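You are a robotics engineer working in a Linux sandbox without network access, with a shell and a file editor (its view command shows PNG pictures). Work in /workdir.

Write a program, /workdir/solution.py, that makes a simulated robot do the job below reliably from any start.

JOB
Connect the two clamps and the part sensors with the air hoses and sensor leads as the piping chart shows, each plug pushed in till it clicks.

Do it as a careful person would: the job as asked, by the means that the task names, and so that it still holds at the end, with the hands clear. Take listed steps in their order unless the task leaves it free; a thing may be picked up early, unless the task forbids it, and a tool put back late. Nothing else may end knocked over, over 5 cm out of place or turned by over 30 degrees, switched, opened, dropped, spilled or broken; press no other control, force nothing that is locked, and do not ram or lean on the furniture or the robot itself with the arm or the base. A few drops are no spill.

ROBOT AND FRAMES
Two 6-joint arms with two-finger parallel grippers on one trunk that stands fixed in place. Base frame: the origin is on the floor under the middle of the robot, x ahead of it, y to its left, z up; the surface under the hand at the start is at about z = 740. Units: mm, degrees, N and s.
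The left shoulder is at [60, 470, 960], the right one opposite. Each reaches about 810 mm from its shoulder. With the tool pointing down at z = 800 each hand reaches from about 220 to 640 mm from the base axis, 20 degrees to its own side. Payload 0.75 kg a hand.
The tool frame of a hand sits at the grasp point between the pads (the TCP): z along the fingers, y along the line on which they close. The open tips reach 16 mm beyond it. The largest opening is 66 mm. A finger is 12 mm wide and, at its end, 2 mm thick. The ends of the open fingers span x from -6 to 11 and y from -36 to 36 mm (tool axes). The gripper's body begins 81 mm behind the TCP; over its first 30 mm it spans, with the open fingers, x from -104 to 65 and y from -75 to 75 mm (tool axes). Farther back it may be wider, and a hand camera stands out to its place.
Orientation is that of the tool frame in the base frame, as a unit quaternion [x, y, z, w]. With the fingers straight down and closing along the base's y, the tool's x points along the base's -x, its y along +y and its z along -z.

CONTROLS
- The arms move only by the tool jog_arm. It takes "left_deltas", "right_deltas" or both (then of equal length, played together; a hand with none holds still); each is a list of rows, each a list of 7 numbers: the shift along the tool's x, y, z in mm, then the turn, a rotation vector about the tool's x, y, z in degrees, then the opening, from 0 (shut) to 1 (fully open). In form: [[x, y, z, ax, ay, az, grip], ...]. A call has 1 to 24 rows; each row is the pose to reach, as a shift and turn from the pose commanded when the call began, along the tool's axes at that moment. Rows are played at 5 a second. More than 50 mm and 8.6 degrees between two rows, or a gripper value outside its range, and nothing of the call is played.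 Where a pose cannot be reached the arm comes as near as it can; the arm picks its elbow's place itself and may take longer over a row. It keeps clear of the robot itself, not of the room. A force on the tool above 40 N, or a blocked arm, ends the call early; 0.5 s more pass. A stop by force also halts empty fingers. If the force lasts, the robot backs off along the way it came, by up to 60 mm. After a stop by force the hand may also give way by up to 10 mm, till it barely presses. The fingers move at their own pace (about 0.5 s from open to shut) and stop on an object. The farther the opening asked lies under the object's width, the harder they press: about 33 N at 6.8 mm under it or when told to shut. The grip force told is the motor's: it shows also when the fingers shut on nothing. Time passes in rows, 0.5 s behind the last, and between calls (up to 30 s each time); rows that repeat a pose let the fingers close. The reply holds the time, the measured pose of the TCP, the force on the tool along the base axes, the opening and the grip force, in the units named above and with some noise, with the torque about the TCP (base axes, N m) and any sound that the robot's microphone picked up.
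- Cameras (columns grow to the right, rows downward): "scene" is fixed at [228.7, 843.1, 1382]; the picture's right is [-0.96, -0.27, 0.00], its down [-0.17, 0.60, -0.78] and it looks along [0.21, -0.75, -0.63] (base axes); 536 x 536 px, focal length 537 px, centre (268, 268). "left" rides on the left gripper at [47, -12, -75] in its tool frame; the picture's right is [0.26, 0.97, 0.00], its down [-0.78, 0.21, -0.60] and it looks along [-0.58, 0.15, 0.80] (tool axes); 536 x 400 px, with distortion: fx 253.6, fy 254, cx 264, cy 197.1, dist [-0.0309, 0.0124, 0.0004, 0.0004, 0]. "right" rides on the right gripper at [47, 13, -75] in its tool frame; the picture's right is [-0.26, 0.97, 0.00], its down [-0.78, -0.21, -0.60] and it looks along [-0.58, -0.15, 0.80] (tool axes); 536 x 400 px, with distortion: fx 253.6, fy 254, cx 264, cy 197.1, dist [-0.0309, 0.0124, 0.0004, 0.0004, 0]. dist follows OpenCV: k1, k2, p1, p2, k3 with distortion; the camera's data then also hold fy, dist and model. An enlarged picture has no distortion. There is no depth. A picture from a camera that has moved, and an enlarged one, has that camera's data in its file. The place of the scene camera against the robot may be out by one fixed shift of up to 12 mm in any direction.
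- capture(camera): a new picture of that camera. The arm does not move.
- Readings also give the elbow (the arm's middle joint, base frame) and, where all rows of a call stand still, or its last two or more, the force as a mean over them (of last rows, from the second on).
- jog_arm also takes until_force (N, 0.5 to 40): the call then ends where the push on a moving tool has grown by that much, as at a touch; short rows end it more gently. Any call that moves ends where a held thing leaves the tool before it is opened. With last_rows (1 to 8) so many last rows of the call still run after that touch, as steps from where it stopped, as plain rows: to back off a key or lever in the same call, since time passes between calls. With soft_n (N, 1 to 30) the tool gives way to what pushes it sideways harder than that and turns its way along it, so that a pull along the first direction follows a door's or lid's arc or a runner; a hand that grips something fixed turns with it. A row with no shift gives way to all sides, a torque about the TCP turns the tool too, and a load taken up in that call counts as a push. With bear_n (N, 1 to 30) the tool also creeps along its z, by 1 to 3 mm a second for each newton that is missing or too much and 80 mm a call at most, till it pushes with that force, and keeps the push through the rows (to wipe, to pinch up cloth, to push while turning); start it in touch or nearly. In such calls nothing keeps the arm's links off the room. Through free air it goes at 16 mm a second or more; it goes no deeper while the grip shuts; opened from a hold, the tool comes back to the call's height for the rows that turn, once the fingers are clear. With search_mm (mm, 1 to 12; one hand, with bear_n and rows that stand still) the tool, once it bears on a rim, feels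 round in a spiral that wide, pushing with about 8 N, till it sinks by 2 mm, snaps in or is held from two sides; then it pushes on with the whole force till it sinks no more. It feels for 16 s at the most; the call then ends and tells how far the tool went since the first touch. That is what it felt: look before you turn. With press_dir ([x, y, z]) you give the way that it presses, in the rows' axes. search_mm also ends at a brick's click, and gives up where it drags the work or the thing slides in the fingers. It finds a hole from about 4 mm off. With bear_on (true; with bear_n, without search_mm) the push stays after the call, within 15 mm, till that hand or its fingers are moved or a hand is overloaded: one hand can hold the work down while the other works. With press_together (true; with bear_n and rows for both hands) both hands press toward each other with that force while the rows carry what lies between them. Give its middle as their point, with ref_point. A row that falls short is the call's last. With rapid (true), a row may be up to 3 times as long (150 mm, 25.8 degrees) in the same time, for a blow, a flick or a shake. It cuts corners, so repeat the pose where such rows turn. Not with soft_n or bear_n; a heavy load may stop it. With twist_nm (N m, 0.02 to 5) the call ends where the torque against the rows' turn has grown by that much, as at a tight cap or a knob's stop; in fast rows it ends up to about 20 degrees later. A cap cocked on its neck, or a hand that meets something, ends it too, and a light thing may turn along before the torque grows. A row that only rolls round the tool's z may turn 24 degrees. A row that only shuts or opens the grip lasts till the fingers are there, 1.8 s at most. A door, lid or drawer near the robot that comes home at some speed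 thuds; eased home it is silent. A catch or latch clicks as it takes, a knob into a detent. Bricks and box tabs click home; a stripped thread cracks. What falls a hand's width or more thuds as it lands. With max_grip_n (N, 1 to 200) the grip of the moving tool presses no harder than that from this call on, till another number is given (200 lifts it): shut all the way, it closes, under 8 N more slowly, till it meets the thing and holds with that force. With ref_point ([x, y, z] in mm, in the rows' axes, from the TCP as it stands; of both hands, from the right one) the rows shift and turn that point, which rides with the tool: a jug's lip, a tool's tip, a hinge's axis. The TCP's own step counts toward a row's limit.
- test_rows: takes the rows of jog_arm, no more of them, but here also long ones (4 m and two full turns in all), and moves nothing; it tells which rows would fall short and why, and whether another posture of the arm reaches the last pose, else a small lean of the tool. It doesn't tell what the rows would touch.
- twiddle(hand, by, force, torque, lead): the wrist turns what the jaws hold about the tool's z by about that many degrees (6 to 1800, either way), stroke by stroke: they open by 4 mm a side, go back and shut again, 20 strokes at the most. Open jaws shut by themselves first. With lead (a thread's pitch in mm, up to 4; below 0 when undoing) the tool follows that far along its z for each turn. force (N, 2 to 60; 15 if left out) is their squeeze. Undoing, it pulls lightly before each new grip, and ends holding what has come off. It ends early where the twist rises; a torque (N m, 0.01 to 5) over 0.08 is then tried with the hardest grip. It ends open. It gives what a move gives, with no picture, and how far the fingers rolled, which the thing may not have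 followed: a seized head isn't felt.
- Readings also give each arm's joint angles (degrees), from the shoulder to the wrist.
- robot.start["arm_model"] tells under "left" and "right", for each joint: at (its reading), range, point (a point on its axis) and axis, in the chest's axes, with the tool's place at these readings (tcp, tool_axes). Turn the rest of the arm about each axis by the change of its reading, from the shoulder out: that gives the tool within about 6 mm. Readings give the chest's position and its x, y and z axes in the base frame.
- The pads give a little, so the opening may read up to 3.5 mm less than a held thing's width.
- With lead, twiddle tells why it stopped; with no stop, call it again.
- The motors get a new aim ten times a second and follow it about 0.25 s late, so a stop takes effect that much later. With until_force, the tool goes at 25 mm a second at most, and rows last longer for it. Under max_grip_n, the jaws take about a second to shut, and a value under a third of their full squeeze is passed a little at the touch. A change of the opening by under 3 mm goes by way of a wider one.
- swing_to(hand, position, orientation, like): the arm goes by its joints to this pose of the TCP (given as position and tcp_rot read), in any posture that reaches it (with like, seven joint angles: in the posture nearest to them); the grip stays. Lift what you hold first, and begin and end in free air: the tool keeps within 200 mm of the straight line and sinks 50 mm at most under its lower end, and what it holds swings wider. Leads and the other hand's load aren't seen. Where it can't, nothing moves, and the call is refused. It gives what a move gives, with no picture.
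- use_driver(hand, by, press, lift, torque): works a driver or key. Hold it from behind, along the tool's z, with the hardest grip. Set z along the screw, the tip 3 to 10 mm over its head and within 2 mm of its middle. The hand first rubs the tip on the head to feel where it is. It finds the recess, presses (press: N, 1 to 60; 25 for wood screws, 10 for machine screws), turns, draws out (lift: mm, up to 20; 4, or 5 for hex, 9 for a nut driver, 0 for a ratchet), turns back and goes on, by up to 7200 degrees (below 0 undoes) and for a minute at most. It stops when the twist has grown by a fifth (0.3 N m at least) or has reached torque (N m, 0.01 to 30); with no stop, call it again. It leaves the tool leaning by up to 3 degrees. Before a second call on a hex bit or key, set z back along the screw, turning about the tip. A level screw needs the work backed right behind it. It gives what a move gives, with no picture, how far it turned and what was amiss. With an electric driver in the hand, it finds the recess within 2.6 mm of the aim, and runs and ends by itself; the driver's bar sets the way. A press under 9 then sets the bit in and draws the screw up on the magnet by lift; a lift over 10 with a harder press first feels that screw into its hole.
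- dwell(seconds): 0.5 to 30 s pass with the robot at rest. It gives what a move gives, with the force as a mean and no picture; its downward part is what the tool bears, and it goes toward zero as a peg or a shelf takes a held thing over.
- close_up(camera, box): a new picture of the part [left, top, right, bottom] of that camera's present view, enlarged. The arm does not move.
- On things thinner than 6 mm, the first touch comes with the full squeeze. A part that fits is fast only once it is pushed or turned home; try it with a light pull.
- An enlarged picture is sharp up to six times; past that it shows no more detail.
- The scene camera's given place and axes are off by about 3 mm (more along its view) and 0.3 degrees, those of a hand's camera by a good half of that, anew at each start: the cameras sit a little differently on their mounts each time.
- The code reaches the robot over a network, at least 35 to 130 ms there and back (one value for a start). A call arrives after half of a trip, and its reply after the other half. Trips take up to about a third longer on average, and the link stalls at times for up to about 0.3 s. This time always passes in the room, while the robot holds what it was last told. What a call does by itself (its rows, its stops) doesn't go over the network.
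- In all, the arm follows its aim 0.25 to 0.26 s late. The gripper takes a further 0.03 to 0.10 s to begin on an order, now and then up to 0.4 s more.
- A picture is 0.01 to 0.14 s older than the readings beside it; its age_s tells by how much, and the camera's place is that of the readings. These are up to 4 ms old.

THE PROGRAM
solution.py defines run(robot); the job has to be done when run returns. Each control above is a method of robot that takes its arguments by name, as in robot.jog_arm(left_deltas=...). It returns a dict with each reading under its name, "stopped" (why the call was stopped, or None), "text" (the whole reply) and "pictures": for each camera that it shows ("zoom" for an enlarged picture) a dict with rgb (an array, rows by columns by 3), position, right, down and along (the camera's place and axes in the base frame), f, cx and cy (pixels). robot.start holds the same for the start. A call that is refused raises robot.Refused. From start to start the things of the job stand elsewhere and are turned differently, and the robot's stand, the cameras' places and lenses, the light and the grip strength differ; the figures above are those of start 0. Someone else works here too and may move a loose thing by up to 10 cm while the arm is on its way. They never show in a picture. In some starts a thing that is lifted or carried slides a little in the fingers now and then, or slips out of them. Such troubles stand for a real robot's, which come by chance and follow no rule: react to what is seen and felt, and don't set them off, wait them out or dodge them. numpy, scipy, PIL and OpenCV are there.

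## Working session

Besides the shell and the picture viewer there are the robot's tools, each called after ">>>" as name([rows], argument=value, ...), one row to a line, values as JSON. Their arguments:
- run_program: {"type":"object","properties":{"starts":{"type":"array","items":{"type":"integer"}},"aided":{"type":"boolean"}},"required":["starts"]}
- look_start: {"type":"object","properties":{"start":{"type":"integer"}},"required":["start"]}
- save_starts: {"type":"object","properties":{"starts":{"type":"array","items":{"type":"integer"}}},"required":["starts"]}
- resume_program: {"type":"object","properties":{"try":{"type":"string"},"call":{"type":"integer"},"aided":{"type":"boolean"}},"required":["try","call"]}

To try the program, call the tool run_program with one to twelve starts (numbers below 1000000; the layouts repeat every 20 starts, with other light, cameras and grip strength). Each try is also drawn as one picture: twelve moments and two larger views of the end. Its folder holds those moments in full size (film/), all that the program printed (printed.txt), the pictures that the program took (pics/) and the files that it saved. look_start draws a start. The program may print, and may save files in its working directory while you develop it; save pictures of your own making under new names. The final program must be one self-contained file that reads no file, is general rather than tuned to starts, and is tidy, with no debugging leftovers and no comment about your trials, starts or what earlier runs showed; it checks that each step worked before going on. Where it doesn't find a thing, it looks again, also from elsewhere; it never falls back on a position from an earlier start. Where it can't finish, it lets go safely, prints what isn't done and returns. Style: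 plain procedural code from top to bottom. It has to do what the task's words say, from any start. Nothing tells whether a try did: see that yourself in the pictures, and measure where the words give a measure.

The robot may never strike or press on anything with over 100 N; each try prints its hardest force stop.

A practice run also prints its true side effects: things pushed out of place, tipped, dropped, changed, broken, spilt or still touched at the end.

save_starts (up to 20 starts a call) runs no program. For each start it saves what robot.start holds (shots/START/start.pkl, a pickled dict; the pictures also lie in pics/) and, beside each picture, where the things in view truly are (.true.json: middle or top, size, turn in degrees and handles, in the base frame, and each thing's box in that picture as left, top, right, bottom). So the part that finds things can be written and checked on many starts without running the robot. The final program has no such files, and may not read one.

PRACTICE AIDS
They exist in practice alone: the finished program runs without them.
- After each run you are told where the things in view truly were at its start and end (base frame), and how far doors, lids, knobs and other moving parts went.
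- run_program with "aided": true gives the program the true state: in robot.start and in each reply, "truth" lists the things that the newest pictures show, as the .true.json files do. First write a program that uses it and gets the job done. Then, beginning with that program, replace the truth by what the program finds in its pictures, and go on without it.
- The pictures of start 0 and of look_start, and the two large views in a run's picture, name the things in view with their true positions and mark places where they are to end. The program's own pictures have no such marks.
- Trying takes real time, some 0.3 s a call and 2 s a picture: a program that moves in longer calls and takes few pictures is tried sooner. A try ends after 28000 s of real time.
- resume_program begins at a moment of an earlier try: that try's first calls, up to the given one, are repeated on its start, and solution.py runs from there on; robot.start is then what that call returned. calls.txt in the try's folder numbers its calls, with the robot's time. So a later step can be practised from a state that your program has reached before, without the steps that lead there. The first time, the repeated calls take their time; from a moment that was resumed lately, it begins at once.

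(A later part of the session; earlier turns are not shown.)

```bash
cd /workdir && cat dev/src/30_view.py dev/src/40_plate.py dev/src/50_travel.py
```

```text
# ---------------------------------------------------------------- pictures

# Outlines of the fully open fingers in the left hand's picture, as slopes of the rays; the right one is mirrored.
FINGER_OUTLINES = [[(-1.2, -0.28), (-0.305, -0.335), (-0.295, -0.2), (-0.8, 0.73), (-1.0, 0.9), (-1.2, 0.9)],
                   [(0.34, -0.18), (1.2, 0.23), (1.2, 0.9), (0.45, 0.9), (0.27, -0.075)]]


def pixels(view, points):
    """Where points, given in the camera's frame, show in its picture."""
    slope = points[..., :2] / np.maximum(points[..., 2:], 5)
    square = np.minimum((slope ** 2).sum(-1, keepdims=True), 3)
    return slope * (1 + view.bend[0] * square + view.bend[1] * square ** 2) * view.focal + view.centre


def project(view, points):
    return pixels(view, apply(inverse(view.pose), points))


def rays(view, spots):
    """Directions, in the base frame, of the rays through these pixels."""
    slope = bent = (spots - view.centre) / view.focal
    for _ in range(3):
        square = (slope ** 2).sum(-1, keepdims=True)
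        slope = bent / (1 + view.bend[0] * square + view.bend[1] * square ** 2)
    return unit(np.concatenate([slope, np.ones_like(square)], -1)) @ view.pose[:3, :3].T


def sample(image, spots):
    """The image at these pixels, zero outside it."""
    flat = spots.reshape(-1, 2).astype(np.float32)
    count = len(flat)
    flat = np.pad(flat, ((0, 1024 - count % 1024), (0, 0))).reshape(-1, 1024, 2)
    values = cv2.remap(image, flat, None, cv2.INTER_LINEAR).reshape((-1,) + image.shape[2:])
    return values[:count].reshape(spots.shape[:-1] + image.shape[2:])


def fill_hull(image, view, points, value):
    """Fills the part of the image that the hull of these points covers, if they lie ahead of the camera."""
    if apply(inverse(view.pose), points)[:, 2].min() > 20:
        corners = project(view, points).clip(-2000, 2000).round().astype(np.int32)
        cv2.fillConvexPoly(image, cv2.convexHull(corners), value)


def blur(image, sigma):
    return cv2.GaussianBlur(image, (0, 0), sigma)


def camera_pose(arm, q, mount, errors):
    return forward(arm, q + joint_error(arm, q, errors)) @ mount @ untwist(errors[10:])


def take_view(cell, arm, box=None):
    """A picture from the arm's camera, whole or enlarged, with the camera's pose and the part free of fingers."""
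    if box is None:
        picture = take_reply(cell, {**cell.reply, **cell.robot.capture(camera=arm.name)})["pictures"][arm.name]
    else:
        picture = take_reply(cell, {**cell.reply, **cell.robot.close_up(camera=arm.name, box=box)})["pictures"]["zoom"]
    axes = Rotation.from_matrix(np.array([picture["right"], picture["down"], picture["along"]]).T).as_matrix()
    view = SimpleNamespace(
        arm=arm, q=arm.q, mount=inverse(forward(arm, arm.q)) @ pose(axes, picture["position"]),
        rgb=picture["rgb"].astype(np.float32), focal=np.array([picture["f"], picture.get("fy", picture["f"])]),
        centre=np.array([picture["cx"], picture["cy"]]) - 0.5, bend=picture.get("dist", np.zeros(2)))
    view.pose = camera_pose(arm, view.q, view.mount, arm.errors)
    view.free = np.zeros(view.rgb.shape[:2], np.float32)
    view.free[4:-4, 4:-4] = 1
    for outline in FINGER_OUTLINES if arm.width > FULL_OPENING - 5 else []:
        corners = pixels(view, 100 * np.c_[np.array(outline) * [SIDES[arm.name], 1], np.ones(len(outline))])
        cv2.fillPoly(view.free, [corners.round().astype(np.int32)], 0)
    return view


def looking_at(arm, point, rotation, distance):
    """The tool pose from which the camera has the point in the middle of its picture."""
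    side = SIDES[arm.name]
    camera, along = np.array([47, -12.6 * side, -75]), np.array([-0.576, 0.152 * side, 0.803])
    return pose(rotation, point - rotation @ (camera + distance * along))


def edge_rates(view, points, normals):
    """How points in the camera's frame move along normals in the picture, per twist of the points."""
    depth = np.maximum(points[:, 2], 5)
    rate = np.c_[normals, -(normals * points[:, :2]).sum(1) / depth] * (view.focal[0] / depth)[:, None]
    return np.c_[np.cross(points, rate), rate]


def edge_normals(view, points, tangents):
    spots = pixels(view, points)
    along = unit(pixels(view, points + 0.5 * tangents) - spots)
    return spots, np.c_[-along[:, 1], along[:, 0]]


def best_peaks(strength, offsets, reach, least, enough):
    """In each row, the offset of the strong peak nearest to the middle, and whether there is one."""
    before, middle, after = strength[:, :-2], strength[:, 1:-1], strength[:, 2:]
    worth = np.minimum(middle, enough) + 0.05 * middle
    worth = worth * ((middle >= before) & (middle > after) & (middle > least)) * np.exp(-0.5 * (offsets[1:-1] / reach) ** 2)
    at = np.arange(len(strength)), worth.argmax(1)
    fraction = 0.5 * (before[at] - after[at]) / (before[at] - 2 * middle[at] + after[at] - 1e-9)
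    return offsets[1:-1][at[1]] + np.clip(fraction, -1, 1), worth[at] > 0


def robust_step(rates, misses, weights, reach, prior, drift):
    """The step that best explains the misses, heeding less those that do not agree, and the misses' information."""
    step = np.zeros(len(prior))
    for scale in reach / np.array([2, 3, 4, 5]):
        trust = weights / (1 + ((misses - rates @ step) / scale) ** 2) ** 2 / max(scale, 1) ** 2
        information = rates.T @ (rates * trust[:, None])
        step = np.linalg.solve(information + prior, rates.T @ (trust * misses) - prior @ drift)
    return step, information


# ---------------------------------------------------------------- the plate, and the arms' errors against it

CHANNEL = {"yellow": 0, "blue": 1, "black": 2}
ERROR_SPREAD = np.r_[np.radians([3] * 6 + [1.5] * 4 + [0.25] * 3), [1.5] * 3]


def plate_edges():
    """Points on the rims of the labels and holes, the rims' directions there, and the channel that shows them."""
    points, outward, channels = [], [], []
    for name, (x, y) in SOCKETS.items():
        colour = SOCKET_COLOUR[name]
        middle, half = np.array([x - 18.1, y, LABEL_TOP]), 10.8 if len(name) == 1 else 16.9
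        for sign in (-1, 1):
            points += [middle + (6 * sign, half * share, 0) for share in np.linspace(-0.85, 0.85, 7)]
            points += [middle + (6 * share, half * sign, 0) for share in np.linspace(-0.7, 0.7, 4)]
            outward += [sign * X] * 7 + [sign * Y] * 4
        ring = turn(np.arange(12)[:, None] * np.pi / 6 * Z) @ X
        points += list((x, y, SOCKET_TOP) + ring * (5.18 if colour == "yellow" else 4.32))
        outward += list(ring)
        channels += [CHANNEL[colour]] * 22 + [CHANNEL["black"]] * 12
    return np.array(points), np.cross(Z, outward), np.array(channels)


PLATE_EDGES = plate_edges()


def contrast(view):
    """Yellowness, blueness and darkness, each against the brightness round about."""
    red, green, blue = cv2.split(blur(view.rgb * view.arm.gains.astype(np.float32), 0.7))
    bright = np.maximum(np.maximum(red, green), blue)
    return np.dstack([np.minimum(red, green) - blue, blue - red, -bright]) / (blur(bright, 12) + 25)[..., None]


def track_plate(view, maps, camera, reaches, spread):
    """Fits the camera's pose in the plate's frame to the rims; gives it, its information and the rims that fit."""
    points, tangents, channels = PLATE_EDGES
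    first = placed = inverse(camera)
    prior = np.diag(np.repeat(spread, 3) ** -2.0)
    for reach in reaches:
        seen = apply(placed, points)
        spots, normals = edge_normals(view, seen, tangents @ placed[:3, :3].T)
        offsets = np.arange(-reach - 2, reach + 3)
        profiles = sample(maps, spots[:, None] + offsets[:, None] * normals[:, None])[np.arange(len(seen)), :, channels]
        misses, found = best_peaks(profiles[:, :-2] - profiles[:, 2:], offsets[1:-1], reach, 0.1, 0.35)
        found &= (seen[:, 2] > 20) & (sample(view.free, spots) > 0.9)
        rates = edge_rates(view, seen, normals)
        step, information = robust_step(rates, misses, found, reach, prior, twist(placed @ inverse(first)))
        placed = untwist(step) @ placed
    return inverse(placed), information, int((found & (np.abs(misses - rates @ step) < 0.8)).sum())


def slide_plate(view, maps, camera, span):
    """The camera turned so that the plate's rims lie best on the picture, searched over so many pixels."""
    points, tangents, channels = PLATE_EDGES
    placed = inverse(camera)
    spots, normals = edge_normals(view, apply(placed, points), tangents @ placed[:3, :3].T)
    shifts = np.mgrid[-span:span + 1:2, -span:span + 1:2].reshape(2, -1).T
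    moved, soft, each = spots[:, None] + shifts, blur(maps, 1.5), np.arange(len(spots))
    rise = (sample(soft, moved - 2.5 * normals[:, None]) - sample(soft, moved + 2.5 * normals[:, None]))[each, :, channels]
    shift = shifts[(np.clip(rise, -0.3, 0.3) * sample(view.free, moved)).sum(0).argmax()]
    middle = np.average(spots, 0, sample(view.free, spots) + 1e-9)
    before, after = rays(view, np.array([middle, middle + shift])) @ view.pose[:3, :3]
    return camera @ pose(turn(np.cross(after, before)), np.zeros(3))


def search_plate(view, maps):
    """The likeliest poses of the camera in the plate's frame, from one picture with a poorly known pose."""
    marks = [(x - 18, y, CHANNEL[SOCKET_COLOUR[name]]) for name, (x, y) in SOCKETS.items()]
    marks += [(x, y, CHANNEL["black"]) for x, y in SOCKETS.values()] + [(45, 150, 1), (45, -150, 1)]
    marks = np.array(marks)
    spots = np.clip(blur(maps, 1.5) - blur(maps, 5), -0.25, 0.25) * cv2.erode(view.free, np.ones((7, 7)))[..., None]
    x, y = np.meshgrid(np.arange(270, 811, 3.0), np.arange(-660, 661, 3.0), indexing="ij")
    ground = np.dstack([x, y, np.full_like(x, TABLE + 47)])
    rows, columns = len(x) - 80, len(x[0]) - 200
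    found = []
    for tilt in np.radians(np.mgrid[-6:7:3, -6:7:3, :1].reshape(3, -1).T):
        camera = pose(turn(tilt) @ view.pose[:3, :3], view.pose[:3, 3])
        flat = sample(spots, pixels(view, apply(inverse(camera), ground)))
        for yaw in np.radians(np.arange(-20, 21, 2)):
            cells = (marks[:, :2] @ turn(yaw * Z)[:2, :2].T / 3).round().astype(int).clip([-40, -100], [40, 100]) + (40, 100)
            score = sum(flat[i:i + rows, j:j + columns, channel] for (i, j), channel in zip(cells, marks[:, 2]))
            i, j = np.unravel_index(score.argmax(), score.shape)
            found.append((score[i, j], inverse(pose(turn(yaw * Z), ground[i + 40, j + 100] - 47 * Z)) @ camera))
    return [camera for _, camera in sorted(found, key=lambda item: -item[0])[:10]]


def plate_pose(place):
    return pose(turn(place[3] * Z), place[:3])


def calibrate(cell):
    """Fits the plate's place and the errors of both arms to all the sightings of the plate."""
    arms = list(cell.arms.values())
    groups = [[np.array(column) for column in zip(*cell.sightings[arm.name])] for arm in arms]
    spread = np.r_[300, 300, 1.5, 1, ERROR_SPREAD, ERROR_SPREAD]
    usual = np.r_[540, 0, TABLE, np.zeros(33)]

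    def misses(guess):
        parts = []
        for arm, errors, group in zip(arms, guess[4:].reshape(2, 16), groups):
            if group:
                q, mount, seen, weight = group
                miss = twist(inverse(plate_pose(guess[:4]) @ seen) @ camera_pose(arm, q, mount, errors))
                parts.append((weight @ miss[..., None])[..., 0])
        return np.vstack(parts)

    guess = np.r_[cell.place, arms[0].errors, arms[1].errors]
    for scale in (1000, 10, 4, 4):
        miss = misses(guess)
        rates = np.array([(misses(guess + step) - miss).ravel() * 1e4 for step in np.diag(spread) * 1e-4])
        trust = np.repeat(1 / (1 + (length(miss) / scale) ** 2), 6)
        guess = guess - spread * np.linalg.solve((rates * trust) @ rates.T + np.eye(36),
                                                 (rates * trust) @ miss.ravel() + (guess - usual) / spread)
    cell.place, cell.plate = guess[:4], plate_pose(guess[:4])
    arms[0].errors, arms[1].errors = guess[4:].reshape(2, 16)
    take_reply(cell, cell.reply)


def sight_plate(cell, view):
    """Looks for the plate in a picture. Where it shows, learns from it and sets the picture's pose by it."""
    arm, maps = view.arm, contrast(view)
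    if not cell.sightings[arm.name]:
        guesses, reaches, spread = search_plate(view, maps), (8, 5, 3, 2, 2), (0.06, 20)
    elif not arm.calibrated:
        guesses = [slide_plate(view, maps, inverse(cell.plate) @ view.pose, 30)]
        reaches, spread = (8, 5, 3, 2, 2), (0.04, 12)
    else:
        guesses, reaches, spread = [inverse(cell.plate) @ view.pose], (9, 5, 3, 2, 2), (0.01, 3)
    fits = [track_plate(view, maps, guess, reaches, spread) for guess in guesses]
    camera, information, view.rims = max(fits, key=lambda fit: fit[2])
    if view.rims < (40 if arm.calibrated else 110):
        return False
    doubt = np.linalg.inv(information + 1e-6 * np.eye(6)) + np.diag(np.repeat([0.0025, 0.7], 3) ** 2)
    if not any(cell.sightings.values()):
        plate = view.pose @ inverse(camera)
        cell.place = np.r_[plate[:2, 3], TABLE, np.arctan2(plate[1, 0], plate[0, 0])]
    cell.sightings[arm.name].append((view.q, view.mount, camera, np.linalg.cholesky(np.linalg.inv(doubt)).T))
    calibrate(cell)
    view.pose = cell.plate @ camera
    return True


def balance_colours(cell, view):
    """Sets the camera's colour gains so that the table in front of the plate gets its usual colour."""
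    ground = np.mgrid[-260:-90:4, -450:450:4, :1].reshape(3, -1).T
    spots = project(view, apply(cell.plate, ground))
    colours = sample(view.rgb, spots)[sample(view.free, spots) > 0.9]
    if len(colours) > 300:
        gains = np.array([1.0, 0.95, 0.76]) / np.median(colours / (colours.sum(1, keepdims=True) + 1), 0)
        view.arm.gains = gains / gains[1]


def socket_point(cell, name):
    return apply(cell.plate, np.r_[SOCKETS[name], SOCKET_TOP])


# ---------------------------------------------------------------- keeping clear, and looking about

HIGH = 1000.0
FINGERTIP = [(-2, 0, 16), (8, 0, 16), (-2, 2, 16), (8, 2, 16)]
FINGER = [(x, y, z) for z, low, high, thick in ((0, -6, 11, 6), (-18, -15, 16, 12), (-36, -24, 21, 18), (-55, -33, 27, 24))
          for x in (low, high) for y in (0, thick)]
BODY = ([(x, y, z) for x in (-33, 27) for y in (0, 19, 38, 57, 75) for z in (-81, -112)]
        + [(x, y, z) for x, z in ((65, -72), (65, -92), (45, -60), (-104, -96), (-85, -90), (-60, -90), (-104, -125))
           for y in (0, 24)] + [(x, 35, z) for x in (-35, 35) for z in (-150, -200)])


def hand_points(opening):
    """Points on the outside of the hand, the eight on the fingertips first."""
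    half = np.vstack([np.array(FINGERTIP + FINGER) + opening / 2 * Y, BODY])
    return np.stack([half, half * [1, -1, 1]], 1).reshape(-1, 3)


def box_gap(points, boxes):
    x, y, z = (points[..., axis, None] for axis in range(3))
    x0, x1, y0, y1, top = np.array(boxes, float).T
    return np.maximum(np.maximum(np.maximum(x0 - x, x - x1), np.maximum(y0 - y, y - y1)), z - top).min(-1)


def free_space(cell, points):
    """Distance from points to the stand, the plate's blocks, the chart and the plugs that are in."""
    boxes = [(x0, x1, *sorted((side * y0, side * y1)), top) for x0, x1, y0, y1, top in BLOCKS for side in (1, -1)]
    for name, (x, y) in SOCKETS.items():
        boxes.append((x - 10, x + 10, y - 10, y + 10, 125 if name in cell.seated else SOCKET_TOP))
    return np.minimum(box_gap(apply(inverse(cell.plate), points), boxes), box_gap(points, [STAND]))


def clearance(cell, tools, opening):
    """How near the hand comes to fixed things at these poses. The fingertips may brush the table."""
    points = np.einsum("...ij,pj->...pi", tools[..., :3, :3], hand_points(opening)) + tools[..., None, :3, 3]
    height = points[..., 2] - cell.place[2]
    height[..., :24] += 10
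    return np.minimum(free_space(cell, points), height).min(-1)


def raised(arm, q, height):
    """The posture with the tool straight above where it is at q, at that height if it is not higher."""
    tool = forward(arm, q)
    for rise in np.linspace(0, max(0.0, height - tool[2, 3]), 5)[1:]:
        higher, room = backward(arm, shifted(tool, rise * Z), np.sign(q[4]))
        if room < 0 or np.abs(higher - q).max() > 0.7:
            higher = polish(arm, q, shifted(tool, rise * Z), 3, 5)
        q = higher
    return q


def travel(cell, arm, goal):
    """Takes the empty hand to a posture: up, across above the lines, and down."""
    for height in HIGH + np.array([-10, 30, 70, 110]):
        up, over = raised(arm, arm.true_q, height), raised(arm, goal, height)
        tools = forward(arm, joint_path(arm, up, over, 20))
        if (hand_points(arm.opening) @ tools[:, 2, :3].T + tools[:, 2, 3]).min() > HIGH - 45:
            break
    drive(cell, arm, [up, over, goal])


def park(cell, arm):
    """Puts the hand out of the way, high up at its own side."""
    place = np.array([300, SIDES[arm.name] * 500, 1110])
    if length(arm.tool[:3, 3] - place) > 40:
        travel(cell, arm, backward(arm, pose(attitude(0, 0), place), 1)[0])


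def make_way(cell, arm):
    cell.last = arm
    for other in cell.arms.values():
        if other is not arm:
            park(cell, other)


def joint_travel(begin, end):
    """A measure of the effort of going from one posture to another, in radians."""
    return np.abs(end - begin).max(-1) + 0.3 * np.abs(end - begin).sum(-1) + 0.7 * (begin[..., 4] * end[..., 4] < 0)


def sight_lines(arm, tools, points):
    """For each tool pose and each point: the way from the camera to it, and how well it would show (0 to 1)."""
    cameras = tools @ arm.mount
    ways = points - cameras[:, None, :3, 3]
    seen = ways @ cameras[:, :3, :3]
    u, v = SIDES[arm.name] * seen[..., 0] / np.maximum(seen[..., 2], 1), seen[..., 1] / np.maximum(seen[..., 2], 1)
    free = (v < np.maximum(-0.36, -0.23 + 0.47 * (u - 0.34)) * (u > -0.28) - 0.36 * (u <= -0.28)) | (
        (u > -0.26 - 0.54 * np.maximum(v + 0.2, 0)) & (u < 0.24 + 0.18 * np.maximum(v, 0)))
    free &= (np.abs(u) < 0.98) & (np.abs(v) < 0.73)
    return unit(ways), free * np.minimum(1, 340 / length(ways)) ** 2


def viewpoints(cell, arm, points, leans):
    """Postures high over the points that the arm can take, with their sight lines."""
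    middle = points.mean(0)[:2] + cell.random.uniform(-30, 30, 2)
    places = np.mgrid[-240:181:60, -320:321:80, :1].reshape(3, -1).T + (*middle, HIGH)
    turns = np.array([attitude(heading, lean) for heading in range(-150, 151, 30) for lean in leans])
    tools = pose(turns[:, None], places[places[:, 0] > 200]).reshape(-1, 4, 4)
    q, room = backward(arm, tools, 1)
    usable = (room > 10) & (q[:, 4] > 0.35)
    return q[usable], *sight_lines(arm, tools[usable], points)


def view_from(cell, arm, q):
    make_way(cell, arm)
    arm.opening = FULL_OPENING
    travel(cell, arm, q)
    return take_view(cell, arm)


def survey(cell, views, count, points, axes):
    """Adds pictures from above to the views, chosen so that lines along the axes at the points show from two places."""
    def broadside(ways):
        return np.minimum(1, length(np.cross(ways, axes)) / 0.8) ** 2

    choices = [(arm, *viewpoints(cell, arm, points, (-38, -20, 0))) for arm in cell.arms.values()]
    for _ in range(count):
        offers = []
        for arm, q, ways, shows in choices:
            worth, cover = shows ** 2 * broadside(ways), np.zeros(len(points))
            for view in views:
                sights = points - view.pose[:3, 3]
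                seen = sample(view.free, project(view, points)) * np.minimum(1, 340 / length(sights)) ** 4
                seen = seen * broadside(unit(sights))
                worth = worth * (1 - seen * np.maximum(0, 1 - length(np.cross(ways, unit(sights))) / 0.3))
                cover += seen
            worth = (worth * 0.5 ** cover).mean(1) / (0.5 ** cover).mean() - 0.025 * joint_travel(arm.true_q, q)
            if len(q):
                offers.append((worth.max() - 0.08 * (arm is not cell.last), arm, q[worth.argmax()]))
        if offers:
            views.append(view_from(cell, *max(offers, key=lambda offer: offer[0])[1:]))
            sight_plate(cell, views[-1])


def learn_arm(cell, arm):
    """Finds the plate with this arm's camera and learns the arm's errors from views of it in varied postures."""
    labels = np.array([(x - 10, y, LABEL_TOP) for x, y in SOCKETS.values()])
    tried = []
    for _ in range(10):
        q, _, shows = viewpoints(cell, arm, apply(cell.plate, labels), (-38, -15, 10))
        worth = np.minimum(shows.mean(1) / (0.45 if cell.sightings[arm.name] else 1), 1)
        for earlier in tried:
            worth = worth * np.minimum(1, 0.1 + length(q - earlier) / 1.8)
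        tried.append(q[(worth - 0.03 * joint_travel(arm.true_q, q)).argmax()])
        view = view_from(cell, arm, tried[-1])
        if sight_plate(cell, view):
            balance_colours(cell, view)
        if len(cell.sightings[arm.name]) == 5:
            break
    if len(cell.sightings[arm.name]) < 3:
        raise Trouble(f"the {arm.name} camera sees too little of the plate")
    arm.calibrated = True


def close_view(cell, arm, point, size):
    """An enlarged picture of so many mm round a point."""
    seen = apply(inverse(arm.tool @ arm.mount), point)
    half = float(np.clip(arm.focal * size / 2 / seen[2], 45, 200))
    u, v = np.clip(arm.focal * seen[:2] / seen[2] + arm.centre, half, (536 - half, 400 - half))
    return take_view(cell, arm, [float(u - half), float(v - half), float(u + half), float(v + half)])
```

```bash
cd /workdir && cat dev/src/55_shapes.py dev/src/60_plugs.py; cat tmp/t2.py tmp/lg.sh tmp/v.py
```

```text
# ---------------------------------------------------------------- plugs and sockets seen from near by

STEM = {"yellow": 10.0, "blue": 14.0, "black": 14.0}
NUT_END, BODY_END, BOOT_END = 10.0, 28.0, 36.0  # behind the plug's shoulder


def solid_edges(sides, rings, roll=0.0):
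    """Edges of a round or six-sided part with these rings (height, radius), the top one first.

    A row holds a point on an edge, the edge's direction, the normals of its two faces, and 1 if it is sharp.
    """
    spokes = turn((roll + np.arange(sides + 1) * 2 * np.pi / sides)[:, None] * Z) @ X
    corners = np.array([spokes * radius + height * Z for height, radius in rings])
    flanks = unit(np.cross(np.diff(corners, axis=0)[:, 1:], np.diff(corners[1:], axis=1)))
    faces = [[Z] * sides, *flanks, [-Z] * sides]
    rows = []
    for ring, side in np.ndindex(len(rings), sides):
        edges = [(corners[ring, side + 1], faces[ring][side], 1)]
        if ring + 1 < len(rings):
            edges.append((corners[ring + 1, side], faces[ring + 1][side - 1], sides == 6))
        for end, face, sharp in edges:
            way = end - corners[ring, side]
            count = int(length(way) / (1.4 if sides == 6 else 0.7) + 0.3)
            rows += [np.r_[corners[ring, side] + way * (k + 0.5) / count, unit(way), faces[ring + 1][side], face, sharp]
                     for k in range(count)]
    return np.array(rows)


def plug_edges(colour):
    """A plug's edges. Its frame has the origin at the shoulder and z towards the tip."""
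    stem, (round_radius, radius) = STEM[colour], (4.9, 8.82) if colour == "yellow" else (4.0, 9.0)
    tip = solid_edges(40, [(stem, round_radius - 1.15), (stem - 1.2, round_radius), (0, round_radius)])
    grip = solid_edges(6, [(0, radius - 0.95), (-0.85, radius), (0.85 - NUT_END, radius), (-NUT_END, radius - 0.95),
                           (-0.85 - NUT_END, radius), (0.85 - BODY_END, radius), (-BODY_END, radius - 0.95)])
    boot = solid_edges(40, [(-BODY_END, 5.05), (-BOOT_END, 3.65)])
    return np.vstack([tip[tip[:, 2] > 2.5], grip, boot[boot[:, 2] < -BODY_END - 1.5]])


def socket_edges(name):
    """The edges of a socket's collar, hole and label, about the middle of its mouth."""
    lead = SOCKET_COLOUR[name] == "yellow"
    radius, half = 10.42 if lead else 10.5, 11 if len(name) == 1 else 17
    collar = solid_edges(48 if lead else 6, [(0, radius - 0.95), (-1, radius), (-7, radius)], np.radians(15))
    marks = [(spoke * (5.4 if lead else 4.4), np.cross(Z, spoke)) for spoke in turn(np.arange(32)[:, None] * np.pi / 16 * Z) @ X]
    for sign in (-1, 1):
        marks += [((6 * sign - 18, half * share, -6.9), Y) for share in np.linspace(-0.92, 0.92, 20)]
        marks += [((6 * share - 18, half * sign, -6.9), X) for share in np.linspace(-0.85, 0.85, 14)]
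    return np.vstack([collar, [np.r_[point, way, Z, Z, 1] for point, way in marks]])


PLUG_EDGES = {colour: plug_edges(colour) for colour in STEM}


def facing(edges, placed):
    """Those edges of a part, placed so in the camera's frame, that face the camera."""
    ways = inverse(placed)[:3, 3] - edges[:, :3]
    one, other = (ways * edges[:, 6:9]).sum(1) > 0, (ways * edges[:, 9:12]).sum(1) > 0
    return edges[np.where(edges[:, 12] > 0, one | other, one ^ other)]


def edge_spots(view, edges, placed):
    return edge_normals(view, apply(placed, edges[:, :3]), edges[:, 3:6] @ placed[:3, :3].T)


def track_part(view, image, edges, placed, spread, reaches=(8, 6, 4, 3, 2, 2)):
    """Fits a part's pose in the camera's frame to the picture's edges; gives it and the share of edges that fit."""
    first, prior = placed, np.diag(np.array(spread) ** -2.0)
    for reach in reaches:
        shown = facing(edges, placed)
        spots, normals = edge_spots(view, shown, placed)
        offsets = np.arange(-reach - 2, reach + 3)
        profiles = sample(image, spots[:, None] + offsets[:, None] * normals[:, None])
        strength = length(profiles[:, 2:] - profiles[:, :-2]) / (profiles.mean((1, 2))[:, None] + 30)
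        misses, found = best_peaks(strength, offsets[1:-1], reach, 0.07, 0.3)
        free = sample(view.free, spots) > 0.9
        pulls = edge_rates(view, apply(placed, shown[:, :3]), normals)[:, 3:] @ placed[:3, :3]
        rates = np.c_[np.cross(shown[:, :3], pulls), pulls]
        step, _ = robust_step(rates, misses, 0.3 * found * free, reach, prior, twist(inverse(first) @ placed))
        placed = placed @ untwist(step)
    fitting = found & free & (np.abs(misses - rates @ step) < 0.7)
    return placed, fitting.sum() / max(free.sum(), 0.6 * len(free))


def find_part(view, edges, guesses, span, spread, tries=6):
    """Seeks a part within so many mm of any of the guessed poses. Gives the fits (pose, share), the best first."""
    image, soft = blur(view.rgb, 0.7), blur(view.rgb, 2.0)
    slopes = [cv2.Sobel(soft, -1, *order, scale=0.5) / (soft.mean(2, keepdims=True) + 30) for order in ((1, 0), (0, 1))]
    tensor = np.dstack([(a * b).sum(2) * view.free for a, b in ((slopes[0],) * 2, slopes, (slopes[1],) * 2)])
    starts = []
    for placed in inverse(view.pose) @ guesses:
        shown = facing(edges, placed)
        spots, normals = edge_spots(view, shown[::len(shown) // 100 + 1], placed)
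        scale = view.focal[0] / max(placed[2, 3], 50)
        count = int(span * scale / 3)
        shifts = 3 * np.mgrid[-count:count + 1, -count:count + 1].reshape(2, -1).T
        values = sample(tensor, spots[:, None] + shifts)
        across_edge = (values * (normals[:, [0, 0, 1]] * normals[:, [0, 1, 1]] * [1, 2, 1])[:, None]).sum(2).clip(0)
        along_edge = (values[..., 0] + values[..., 2] - across_edge).clip(0)
        score = np.clip(np.sqrt(across_edge) - 2 * np.sqrt(along_edge), 0, 0.3).mean(0)
        for _ in range(2):
            at = score.argmax()
            starts.append((score[at], shifted(placed, np.r_[shifts[at] / scale, 0])))
            score = score * (length(shifts - shifts[at]) > 7)
    fits = [track_part(view, image, edges, start, spread) for _, start in sorted(starts, key=lambda s: -s[0])[:tries]]
    return [(view.pose @ placed, share) for placed, share in sorted(fits, key=lambda fit: -fit[1])]


def plug_frame(point, axis):
    upper, _ = across(axis)
    return pose(np.stack([upper, np.cross(axis, upper), axis], -1), point)


def swung(frame, axes, angles):
    """A plug's pose turned about the middle of its body: by each combination of the angles about these axes."""
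    middle = apply(frame, -GRIP_BACK * Z)
    turns = np.eye(3)
    for axis, degrees in zip(axes, angles):
        turns = (turn(np.radians(degrees)[:, None] * axis)[:, None] @ turns).reshape(-1, 3, 3)
    return pose(turns, middle - turns @ middle) @ frame


def see_held(view, held):
    """Measures anew how the plug sits in the fingers; tells whether it shows there."""
    arm, edges, spread = view.arm, PLUG_EDGES[held.colour], (0.15, 0.15, 0.2, 3, 3, 3)
    frame = arm.tool @ held.frame
    placed, share = track_part(view, blur(view.rgb, 0.7), edges, inverse(view.pose) @ frame, spread, (4, 3, 2, 2))
    fits = [(view.pose @ placed, share)]
    if share < max(0.9 * held.share, 0.5) or length(fits[0][0][:3, 3] - frame[:3, 3]) > 0.8:
        guesses = swung(frame, (frame[:3, 2], arm.tool[:3, 1]), ((-20, 0, 20), np.arange(-32, 33, 8)))
        fits += find_part(view, edges, guesses, 7, spread, 8)
    frame, held.share = max(fits, key=lambda fit: fit[1])
    if held.share > 0.3:
        held.frame = inverse(arm.tool) @ frame
    return held.share > 0.3


def see_socket(cell, view, name, guess, span, held):
    """Where the socket's mouth is, going by the arm's readings, or None if it does not show."""
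    frame = view.arm.tool @ held.frame
    edges = PLUG_EDGES[held.colour][:, :3]
    for part in (edges[edges[:, 2] > 0], edges[edges[:, 2] <= 0]):
        fill_hull(view.free, view, apply(frame, part * (1.15, 1.15, 1.04)), 0)
    guesses = pose(cell.plate[:3, :3], guess + np.array([[-0.5], [0], [0.5]]) * span * unit(guess - view.pose[:3, 3]))
    found, view.share = find_part(view, socket_edges(name), guesses, span, (0.008, 0.008, 0.008, 3, 3, 3))[0]
    return found[:3, 3] if view.share > 0.35 else None

# ---------------------------------------------------------------- finding plugs and following their lines

BRASS, STEEL = 3, 4
PARTS = {"yellow": [0, STEEL, 2], "blue": [1, BRASS, STEEL], "black": [2, BRASS, STEEL]}  # body, nut, stem
LINE_LENGTH = {"yellow": 315.0, "blue": 305.0, "black": 305.0}
# Tests for a plug: places along it, places to the side, height towards the camera, part, whether it shows, weight.
PLUG_TESTS = [
    ((-13, -19, -25), (-5, 0, 5), 6, 0, True, 1.0), ((-14, -24), (-13, 13), 0, 0, False, 0.6),
    ((-7, -3), (-5, 0, 5), 6, 1, True, 0.6), ((-5,), (-13, 13), 0, 1, False, 0.15),
    ((4.5, 8), (0,), 3, 2, True, 0.4), ((-6, -3), (-4, 4), 6, 0, False, 0.5),
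    ((-34, -40, -46), (0,), 1, 0, True, 0.5), ((-42,), (-9, 9), 0, 0, False, 0.3),
]
STAGES = (9, 15, 21)
BENDS = np.array([(size * np.cos(angle), size * np.sin(angle)) for size, count in ((0, 1), (0.12, 6), (0.28, 8), (0.55, 10))
                  for angle in np.arange(count) * 2 * np.pi / count])


def ramp(values, low, high):
    return np.clip((values - low) / (high - low), 0, 1)


def disc(radius):
    return cv2.getStructuringElement(cv2.MORPH_ELLIPSE, (2 * radius + 1,) * 2)


def materials(view):
    """How much each pixel looks yellow, blue, black, like brass and like steel."""
    if not hasattr(view, "materials"):
        red, _, blue = cv2.split(blur(view.rgb * view.arm.gains.astype(np.float32), 0.6))
        bright, cool = np.maximum(red, blue), (blue - red) / (blue + red + 20)
        table = max(median(bright[(np.abs(cool + 0.13) < 0.06) & (view.free > 0) & (bright > 80)]), 100)
        black = ramp(bright / table, 0.68, 0.42) * ramp(np.abs(cool), 0.4, 0.22)
        view.materials = np.dstack([
            ramp(cool, -0.22, -0.42) * ramp(bright / table, 0.45, 0.7), ramp(cool, 0.12, 0.3), black,
            ramp(cool, -0.18, -0.3), ramp(cool, -0.11, -0.04) * ramp(cool, 0.3, 0.2) * (1 - black)])
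    return view.materials


def plug_likeness(view, colour, middles, axes):
    """How much the picture looks like a plug with its body's middle and its axis there, and how well it would show."""
    image = np.dstack([materials(view)[..., PARTS[colour]], view.free])
    ways = view.pose[:3, 3] - middles
    sides = np.cross(axes, unit(ways))
    frames = np.stack([axes, unit(sides), np.cross(unit(sides), axes)], -2)
    likeness, shown = 1.0, np.minimum(1, length(sides) / 0.72) ** 2.5 * np.minimum(1, 380 / length(ways))
    for along, beside, out, part, present, weight in PLUG_TESTS:
        places = np.array([(a + GRIP_BACK, b, out) for a in along for b in beside])
        values = sample(image, project(view, middles[..., None, :] + places @ frames)).mean(-2)
        share = values[..., part] if present else 1 - values[..., part]
        likeness = likeness * (0.08 + 0.92 * (share * values[..., 3] + 0.5 * (1 - values[..., 3]))) ** weight
        shown = shown * values[..., 3] ** (3 * weight)
    return likeness, shown


def plug_score(cell, views, colour, middles, axes):
    """How well such plugs agree with all the views. It takes more views to believe in one that is off the table."""
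    likeness, shown = np.moveaxis([plug_likeness(view, colour, middles, axes) for view in views], 1, 0)
    lowest = np.minimum(middles[..., 2] + (GRIP_BACK + 8) * axes[..., 2] - 5, middles[..., 2] - 8) - cell.place[2]
    gap = np.minimum(lowest, free_space(cell, middles) - 8)
    prior = np.interp(gap, (-13, -1), (0.3, 1)) * np.interp(axes[..., 2], (-1, 0, 1), (0.85, 1, 0.7))
    return (likeness * shown).sum(0) / (shown.sum(0) + np.interp(lowest, (3, 14), (0.15, 0.7))) * prior


def plug_seeds(view, colour):
    """Rays through the blobs that could be bodies of plugs."""
    body, nut = (materials(view)[..., part] for part in PARTS[colour][:2])
    blobs = (blur(body, 4) - blur(body, 10)) * cv2.dilate(blur(nut * (1 - body), 1.5), disc(16)) * view.free
    rows, columns = np.nonzero((blobs == cv2.dilate(blobs, disc(4))) & (blobs > 0.07))
    best = np.argsort(-blobs[rows, columns])[:40]
    return rays(view, np.c_[columns, rows][best].astype(float))


def distinct(points, scores, distance):
    """Indices of the best-scoring points that lie so far from all better ones."""
    kept = []
    for index in np.argsort(-scores):
        if all(length(points[index] - points[other]) > distance for other in kept):
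            kept.append(index)
    return kept


def new_plug(colour, point, axis, score, socket=None):
    """A plug: point is its shoulder, and the axis runs towards its tip."""
    return SimpleNamespace(colour=colour, point=point, axis=axis, score=score, socket=socket, mate=None, sure=False)


def own_sights(views, colour, middle, axis, others):
    """The sight lines along which a plug shows there that is none of the others."""
    sights = []
    for view in views:
        likeness, shown = plug_likeness(view, colour, middle, axis)
        sight = unit(middle - view.pose[:3, 3])
        apart = [length(np.cross(other.point - GRIP_BACK * other.axis - middle, sight)) for other in others]
        if likeness > 0.2 and shown > 0.25 and min(apart, default=99) > 12:
            sights.append(sight)
    return np.array(sights)


def find_plugs(cell, views, colour):
    """The loose plugs of a colour that the views show; those that show from two places are sure."""
    headings, tilts = np.radians(np.mgrid[0:360:15, 0:61:30].reshape(2, -1))
    ways = np.c_[np.cos(headings) * np.cos(tilts), np.sin(headings) * np.cos(tilts), -np.sin(tilts)]
    heights = cell.place[2] + np.array([8, 16, 24, 32, 43, 55, 68, 82, 100, 125])
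    seeds = []
    for view in views:
        for ray in plug_seeds(view, colour):
            middles = view.pose[:3, 3] + ray * ((heights - view.pose[2, 3]) / min(ray[2], -0.2))[:, None]
            likeness, shown = plug_likeness(view, colour, middles[1] + 0 * ways, ways)
            tried = np.argsort(-likeness * shown)[:8]
            if likeness[tried[0]] > 0.1:
                options = np.concatenate(np.broadcast_arrays(middles[:, None], ways[tried]), -1).reshape(-1, 6)
                scores = plug_score(cell, views, colour, options[:, :3], options[:, 3:])
                seeds.append(np.r_[options[scores.argmax()], scores.max()])
    if not seeds:
        return []
    seeds = np.array(seeds)
    best = seeds[distinct(seeds[:, :3], seeds[:, 6], 5)[:24], :6]
    noise = np.random.default_rng(0).normal(size=(8, 120, 6)) * [3, 3, 5, 0.2, 0.2, 0.3]
    noise[:, 0] = 0
    for shake, size in zip(noise, (1, 1, 0.7, 0.7, 0.5, 0.4, 0.3, 0.2)):
        options = best[:, None] + size * shake
        options[..., 3:] = unit(options[..., 3:])
        scores = plug_score(cell, views, colour, options[..., :3], options[..., 3:])
        best = np.take_along_axis(options, np.argsort(-scores)[:, :5, None], 1).mean(1)
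    scores, plugs = scores.max(1), []
    for index in np.argsort(-scores)[:(scores > 0.25).sum()]:
        middle, axis = best[index, :3], unit(best[index, 3:])
        sights = own_sights(views, colour, middle, axis, plugs)
        seated = [length(middle - socket_point(cell, name) - GRIP_BACK * Z) for name in cell.seated]
        if len(sights) and min(seated, default=99) > 16:
            plugs.append(new_plug(colour, middle + GRIP_BACK * axis, axis, scores[index]))
            plugs[-1].sure = length(np.cross(sights[:, None], sights)).max() > 0.2
    return plugs


def line_maps(cell, view, colour):
    """For each pixel: how much it speaks for a line of that colour (-1 to 1), and whether it is free.

    The want of a line counts for less where a block may hide it.
    """
    own = materials(view)[..., PARTS[colour][0]]
    broad = cv2.morphologyEx(own, cv2.MORPH_OPEN, disc(9))
    thin = blur(cv2.dilate(own - broad, disc(1)), 1.3)
    least = 0.6 * np.delete(materials(view)[..., :3], PARTS[colour][0], 2).max(2) - 1
    for x0, x1, y0, y1, top in BLOCKS[1:-1]:
        for side in (1, -1):
            corners = np.array([(x, side * y, z) for x in (x0, x1) for y in (y0, y1) for z in (7, top)])
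            fill_hull(least, view, apply(cell.plate, corners), -0.4)
    return np.dstack([np.maximum(2 * thin - 1 + broad, least) * view.free, view.free])


def trace(cell, views, maps, plug):
    """Follows a line from a plug in thirty steps.

    Gives, for each count of steps, the courses that it may have taken, their last directions and their scores.
    """
    step, stages = LINE_LENGTH[plug.colour] / 30, {}
    courses, ways, scores = (plug.point - BOOT_END * plug.axis)[None, None], -plug.axis[None], np.zeros(1)
    for count in range(1, 31):
        ways = unit(ways[:, None] + BENDS @ np.stack(across(ways), 1)).reshape(-1, 3)
        points = np.repeat(courses[:, -1], len(BENDS), 0) + step * ways
        both = np.array([points, points - step / 2 * ways])
        votes, seen = sum(sample(image, project(view, both)).mean(0) for view, image in zip(views, maps)).T
        scores = (scores[:, None] - 1.1 * length(BENDS) ** 1.5).ravel() + votes / np.maximum(seen, 1.6)
        height = points[:, 2] - cell.place[2]
        scores -= 0.3 * np.maximum(0, -height) + 0.01 * np.maximum(0, height - 150)
        order = np.argsort(-scores)
        _, first = np.unique((points[order] // 4) @ [1e6, 1e3, 1], return_index=True)
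        kept = order[np.sort(first)[:400 if count <= max(STAGES) else 150]]
        courses = np.concatenate([courses[kept // len(BENDS)], points[kept, None]], 1)
        stages[count] = courses, ways, scores = courses, ways[kept], scores[kept]
    return stages


def join(one, other):
    """The best line between two traced plugs: its course, and its score less twice the shortfall against their own."""
    offers = []
    for count in STAGES:
        (courses, ways, scores), (far_courses, far_ways, far_scores) = one.trace[count], other.trace[30 - count]
        gaps, kinks = cdist(courses[:, -1], far_courses[:, -1], "sqeuclidean"), cdist(ways, -far_ways, "sqeuclidean")
        sums = scores[:, None] + far_scores - gaps / 15 ** 2 - 2 * kinks
        near, far = np.unravel_index(sums.argmax(), sums.shape)
        offers.append((np.vstack([courses[near], far_courses[far, -2::-1]]), 3 * sums.max() - 2 * (scores[0] + far_scores[0])))
    return max(offers, key=lambda offer: offer[1])


def half_plugged(cell, colour):
    """The sockets that hold a line of this colour whose other end is loose."""
    return [one for _, own, *pair in CHART for one, other in (pair, pair[::-1])
            if own == colour and one in cell.seated and other not in cell.seated]


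def find_lines(cell, views, colour, least):
    """The ends of this colour's open lines: loose plugs that show so well at least, and those in sockets.

    Each gets its line's course, a worth for how well that shows and, as its mate, the plug at the other end if found.
    """
    ends = [plug for plug in find_plugs(cell, views, colour) if plug.score > least][:10]
    ends += [new_plug(colour, socket_point(cell, name), -Z, 1.0, name) for name in half_plugged(cell, colour)]
    maps = [line_maps(cell, view, colour) for view in views]
    for end in ends:
        end.trace = trace(cell, views, maps, end)
        end.course, end.worth = end.trace[30][0][0], end.trace[15][2][0]
    lines = [(*join(one, other), one, other) for k, one in enumerate(ends) for other in ends[:k]
             if length(one.point - other.point) < LINE_LENGTH[colour] + 2 * BOOT_END + 15]
    for course, worth, one, other in sorted(lines, key=lambda line: -line[1] - 20 * line[2].score * line[3].score):
        if worth > 11 and one.mate is None and other.mate is None:
            one.mate, one.course, other.mate, other.course = other, course, one, course[::-1]
            one.worth = other.worth = worth
    return ends


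def see_plug(view, plug):
    """The exact pose of a plug in a picture from near by, or None."""
    ray, level = unit(plug.point - view.pose[:3, 3]), unit(np.cross(plug.axis, plug.point - view.pose[:3, 3]))
    for span, swings, tilts, depths in ((12, (-8, 0, 8), (0,), [0]), (18, (-18, -9, 0, 9, 18), (-20, 0, 20), [0]),
                                        (18, (-12, 0, 12), (-25, 0, 25), [-22, 22])):
        guesses = np.vstack([swung(plug_frame(plug.point + depth * ray, plug.axis), (plug.axis, ray, level),
                                   ((0, 20, 40), swings, tilts)) for depth in depths])
        offers = []
        for frame, share in find_part(view, PLUG_EDGES[plug.colour], guesses, span, (0.2, 0.2, 0.2, 5, 5, 5), 8):
            likeness, _ = plug_likeness(view, plug.colour, apply(frame, -GRIP_BACK * Z), frame[:3, 2])
            aside = length(np.cross(frame[:3, 3] - plug.point, ray))
            if share > 0.38 and likeness > 0.2:
                offers.append((share * likeness ** 0.3 * np.exp(-(aside / 25) ** 2), frame))
        if offers:
            return max(offers, key=lambda offer: offer[0])[1]
    return None


def room_beside(view, frame, sideways):
    """How far from a plug's axis the next line or plug begins, on the nearer side."""
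    offsets = np.arange(11.0, 23)
    along = apply(frame, np.arange(-26, -7, 3)[:, None] * Z) - 3 * Z
    places = along[:, None] + (np.array([[1], [-1]]) * offsets)[:, None, :, None] * sideways
    spots = project(view, places)
    clutter = (sample(materials(view)[..., :4].max(2) * view.free, spots)).mean(1).max(0)
    return offsets[clutter > 0.4].min(initial=23)
import sys,os; sys.path.insert(0,'/workdir/dev'); sys.path.insert(0,'/workdir')
os.makedirs('/workdir/tmp/dry',exist_ok=True); os.chdir('/workdir/tmp/dry')
from dbg import *
import fake, json
n=int(sys.argv[1])
def sp(cell,view): view.rims=100; cell.sightings[view.arm.name].append(0); cell.place=np.array([508,2,740,-0.02]); cell.plate=plate_pose(cell.place); return True
M.sight_plate=sp
oc=fake.Fake.capture
def cap(s,camera): return oc(s,camera) if camera!='scene' else dict(pictures=dict(scene=s.start['pictures']['scene'],zoom=s.start['pictures']['scene']))
fake.Fake.capture=cap
rng=np.random.default_rng(0)
fp=M.find_plugs
def find_plugs(cell,views,c):
    fp(cell,views[:1],c)
    if c!='yellow': return []
    s=1 if len(cell.seated)%4<2 else -1
    return [new_plug(c,np.array([340,40*s,748.]),-s*Y,0.8),new_plug(c,np.array([340,420*s,748.]),s*Y,0.8)][:2-len(cell.seated)%2]
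M.find_plugs=lambda *a:[(setattr(p,'sure',True),p)[1] for p in find_plugs(*a)]; M.crowding=lambda *a:(30,5); M.join=lambda a,b:(np.linspace(a.point,b.point,31),20)
import dbg; dbg.join=M.join
osp=M.see_plug
M.see_plug=lambda v,p:(osp(v,p),plug_frame(p.point,p.axis))[1]
M.see_held=lambda v,h:rng.random()>0.15
M.see_socket=lambda cell,v,n,g,s,h:(setattr(v,"share",1),g)[1]
oj=fake.Fake.jog_arm
def ja(s,**k):
    r=oj(s,**k)
    if rng.random()>0.7: r['heard']='snap'
    return r
fake.Fake.jog_arm=ja
orr=fake.Fake.reply
def reply(s): r=orr(s); r['left_opening']=r['right_opening']=16.; return r
fake.Fake.reply=reply
M.CHART[:]=M.CHART[:2]
import solution
f=fake.Fake(n); solution.run(f); print('rows',f.rows)
#!/bin/bash
# lg.sh run from to [pattern]
awk -v a=$2 -v b=$3 '{c=substr($1,3)+0; if(c>=a&&c<=b) print}' /workdir/runs/$1/log.txt | grep -vE "${4:-drive|sight|swing}" | sed -E 's/^\[c([0-9]+) v([0-9]+) [0-9]+s\]/\1 v\2/; s/np.float64//g; s/array//g' | cut -c1-${5:-170}
import sys,pickle,cv2,glob
sys.path.insert(0,'/workdir/tmp')
from mont import mont
cols=int(sys.argv[1]); w=int(sys.argv[2]); ims=[]
for a in sys.argv[3:]:
    if ':' in a: run,a=a.split(':')
    for n in a.split(','):
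        if n.startswith('s'):
            f=glob.glob(f'/workdir/runs/{run}/s{int(n[1:]):04d}*.png')[0]; im=cv2.imread(f); t=f.split('/')[-1][:-4]
        else:
            p=pickle.load(open(f'/workdir/runs/{run}/v{int(n):03d}.pkl','rb')); im=p['rgb'][:,:,::-1].copy(); t=f"{n} {p['armname'][0]} {p['tag']}"
        cv2.putText(im,f"{run[-2:]} {t}",(3,14),0,0.5,(0,0,255),1); ims.append(im)
mont(ims,'/workdir/tmp/a.png',cols,w)
```

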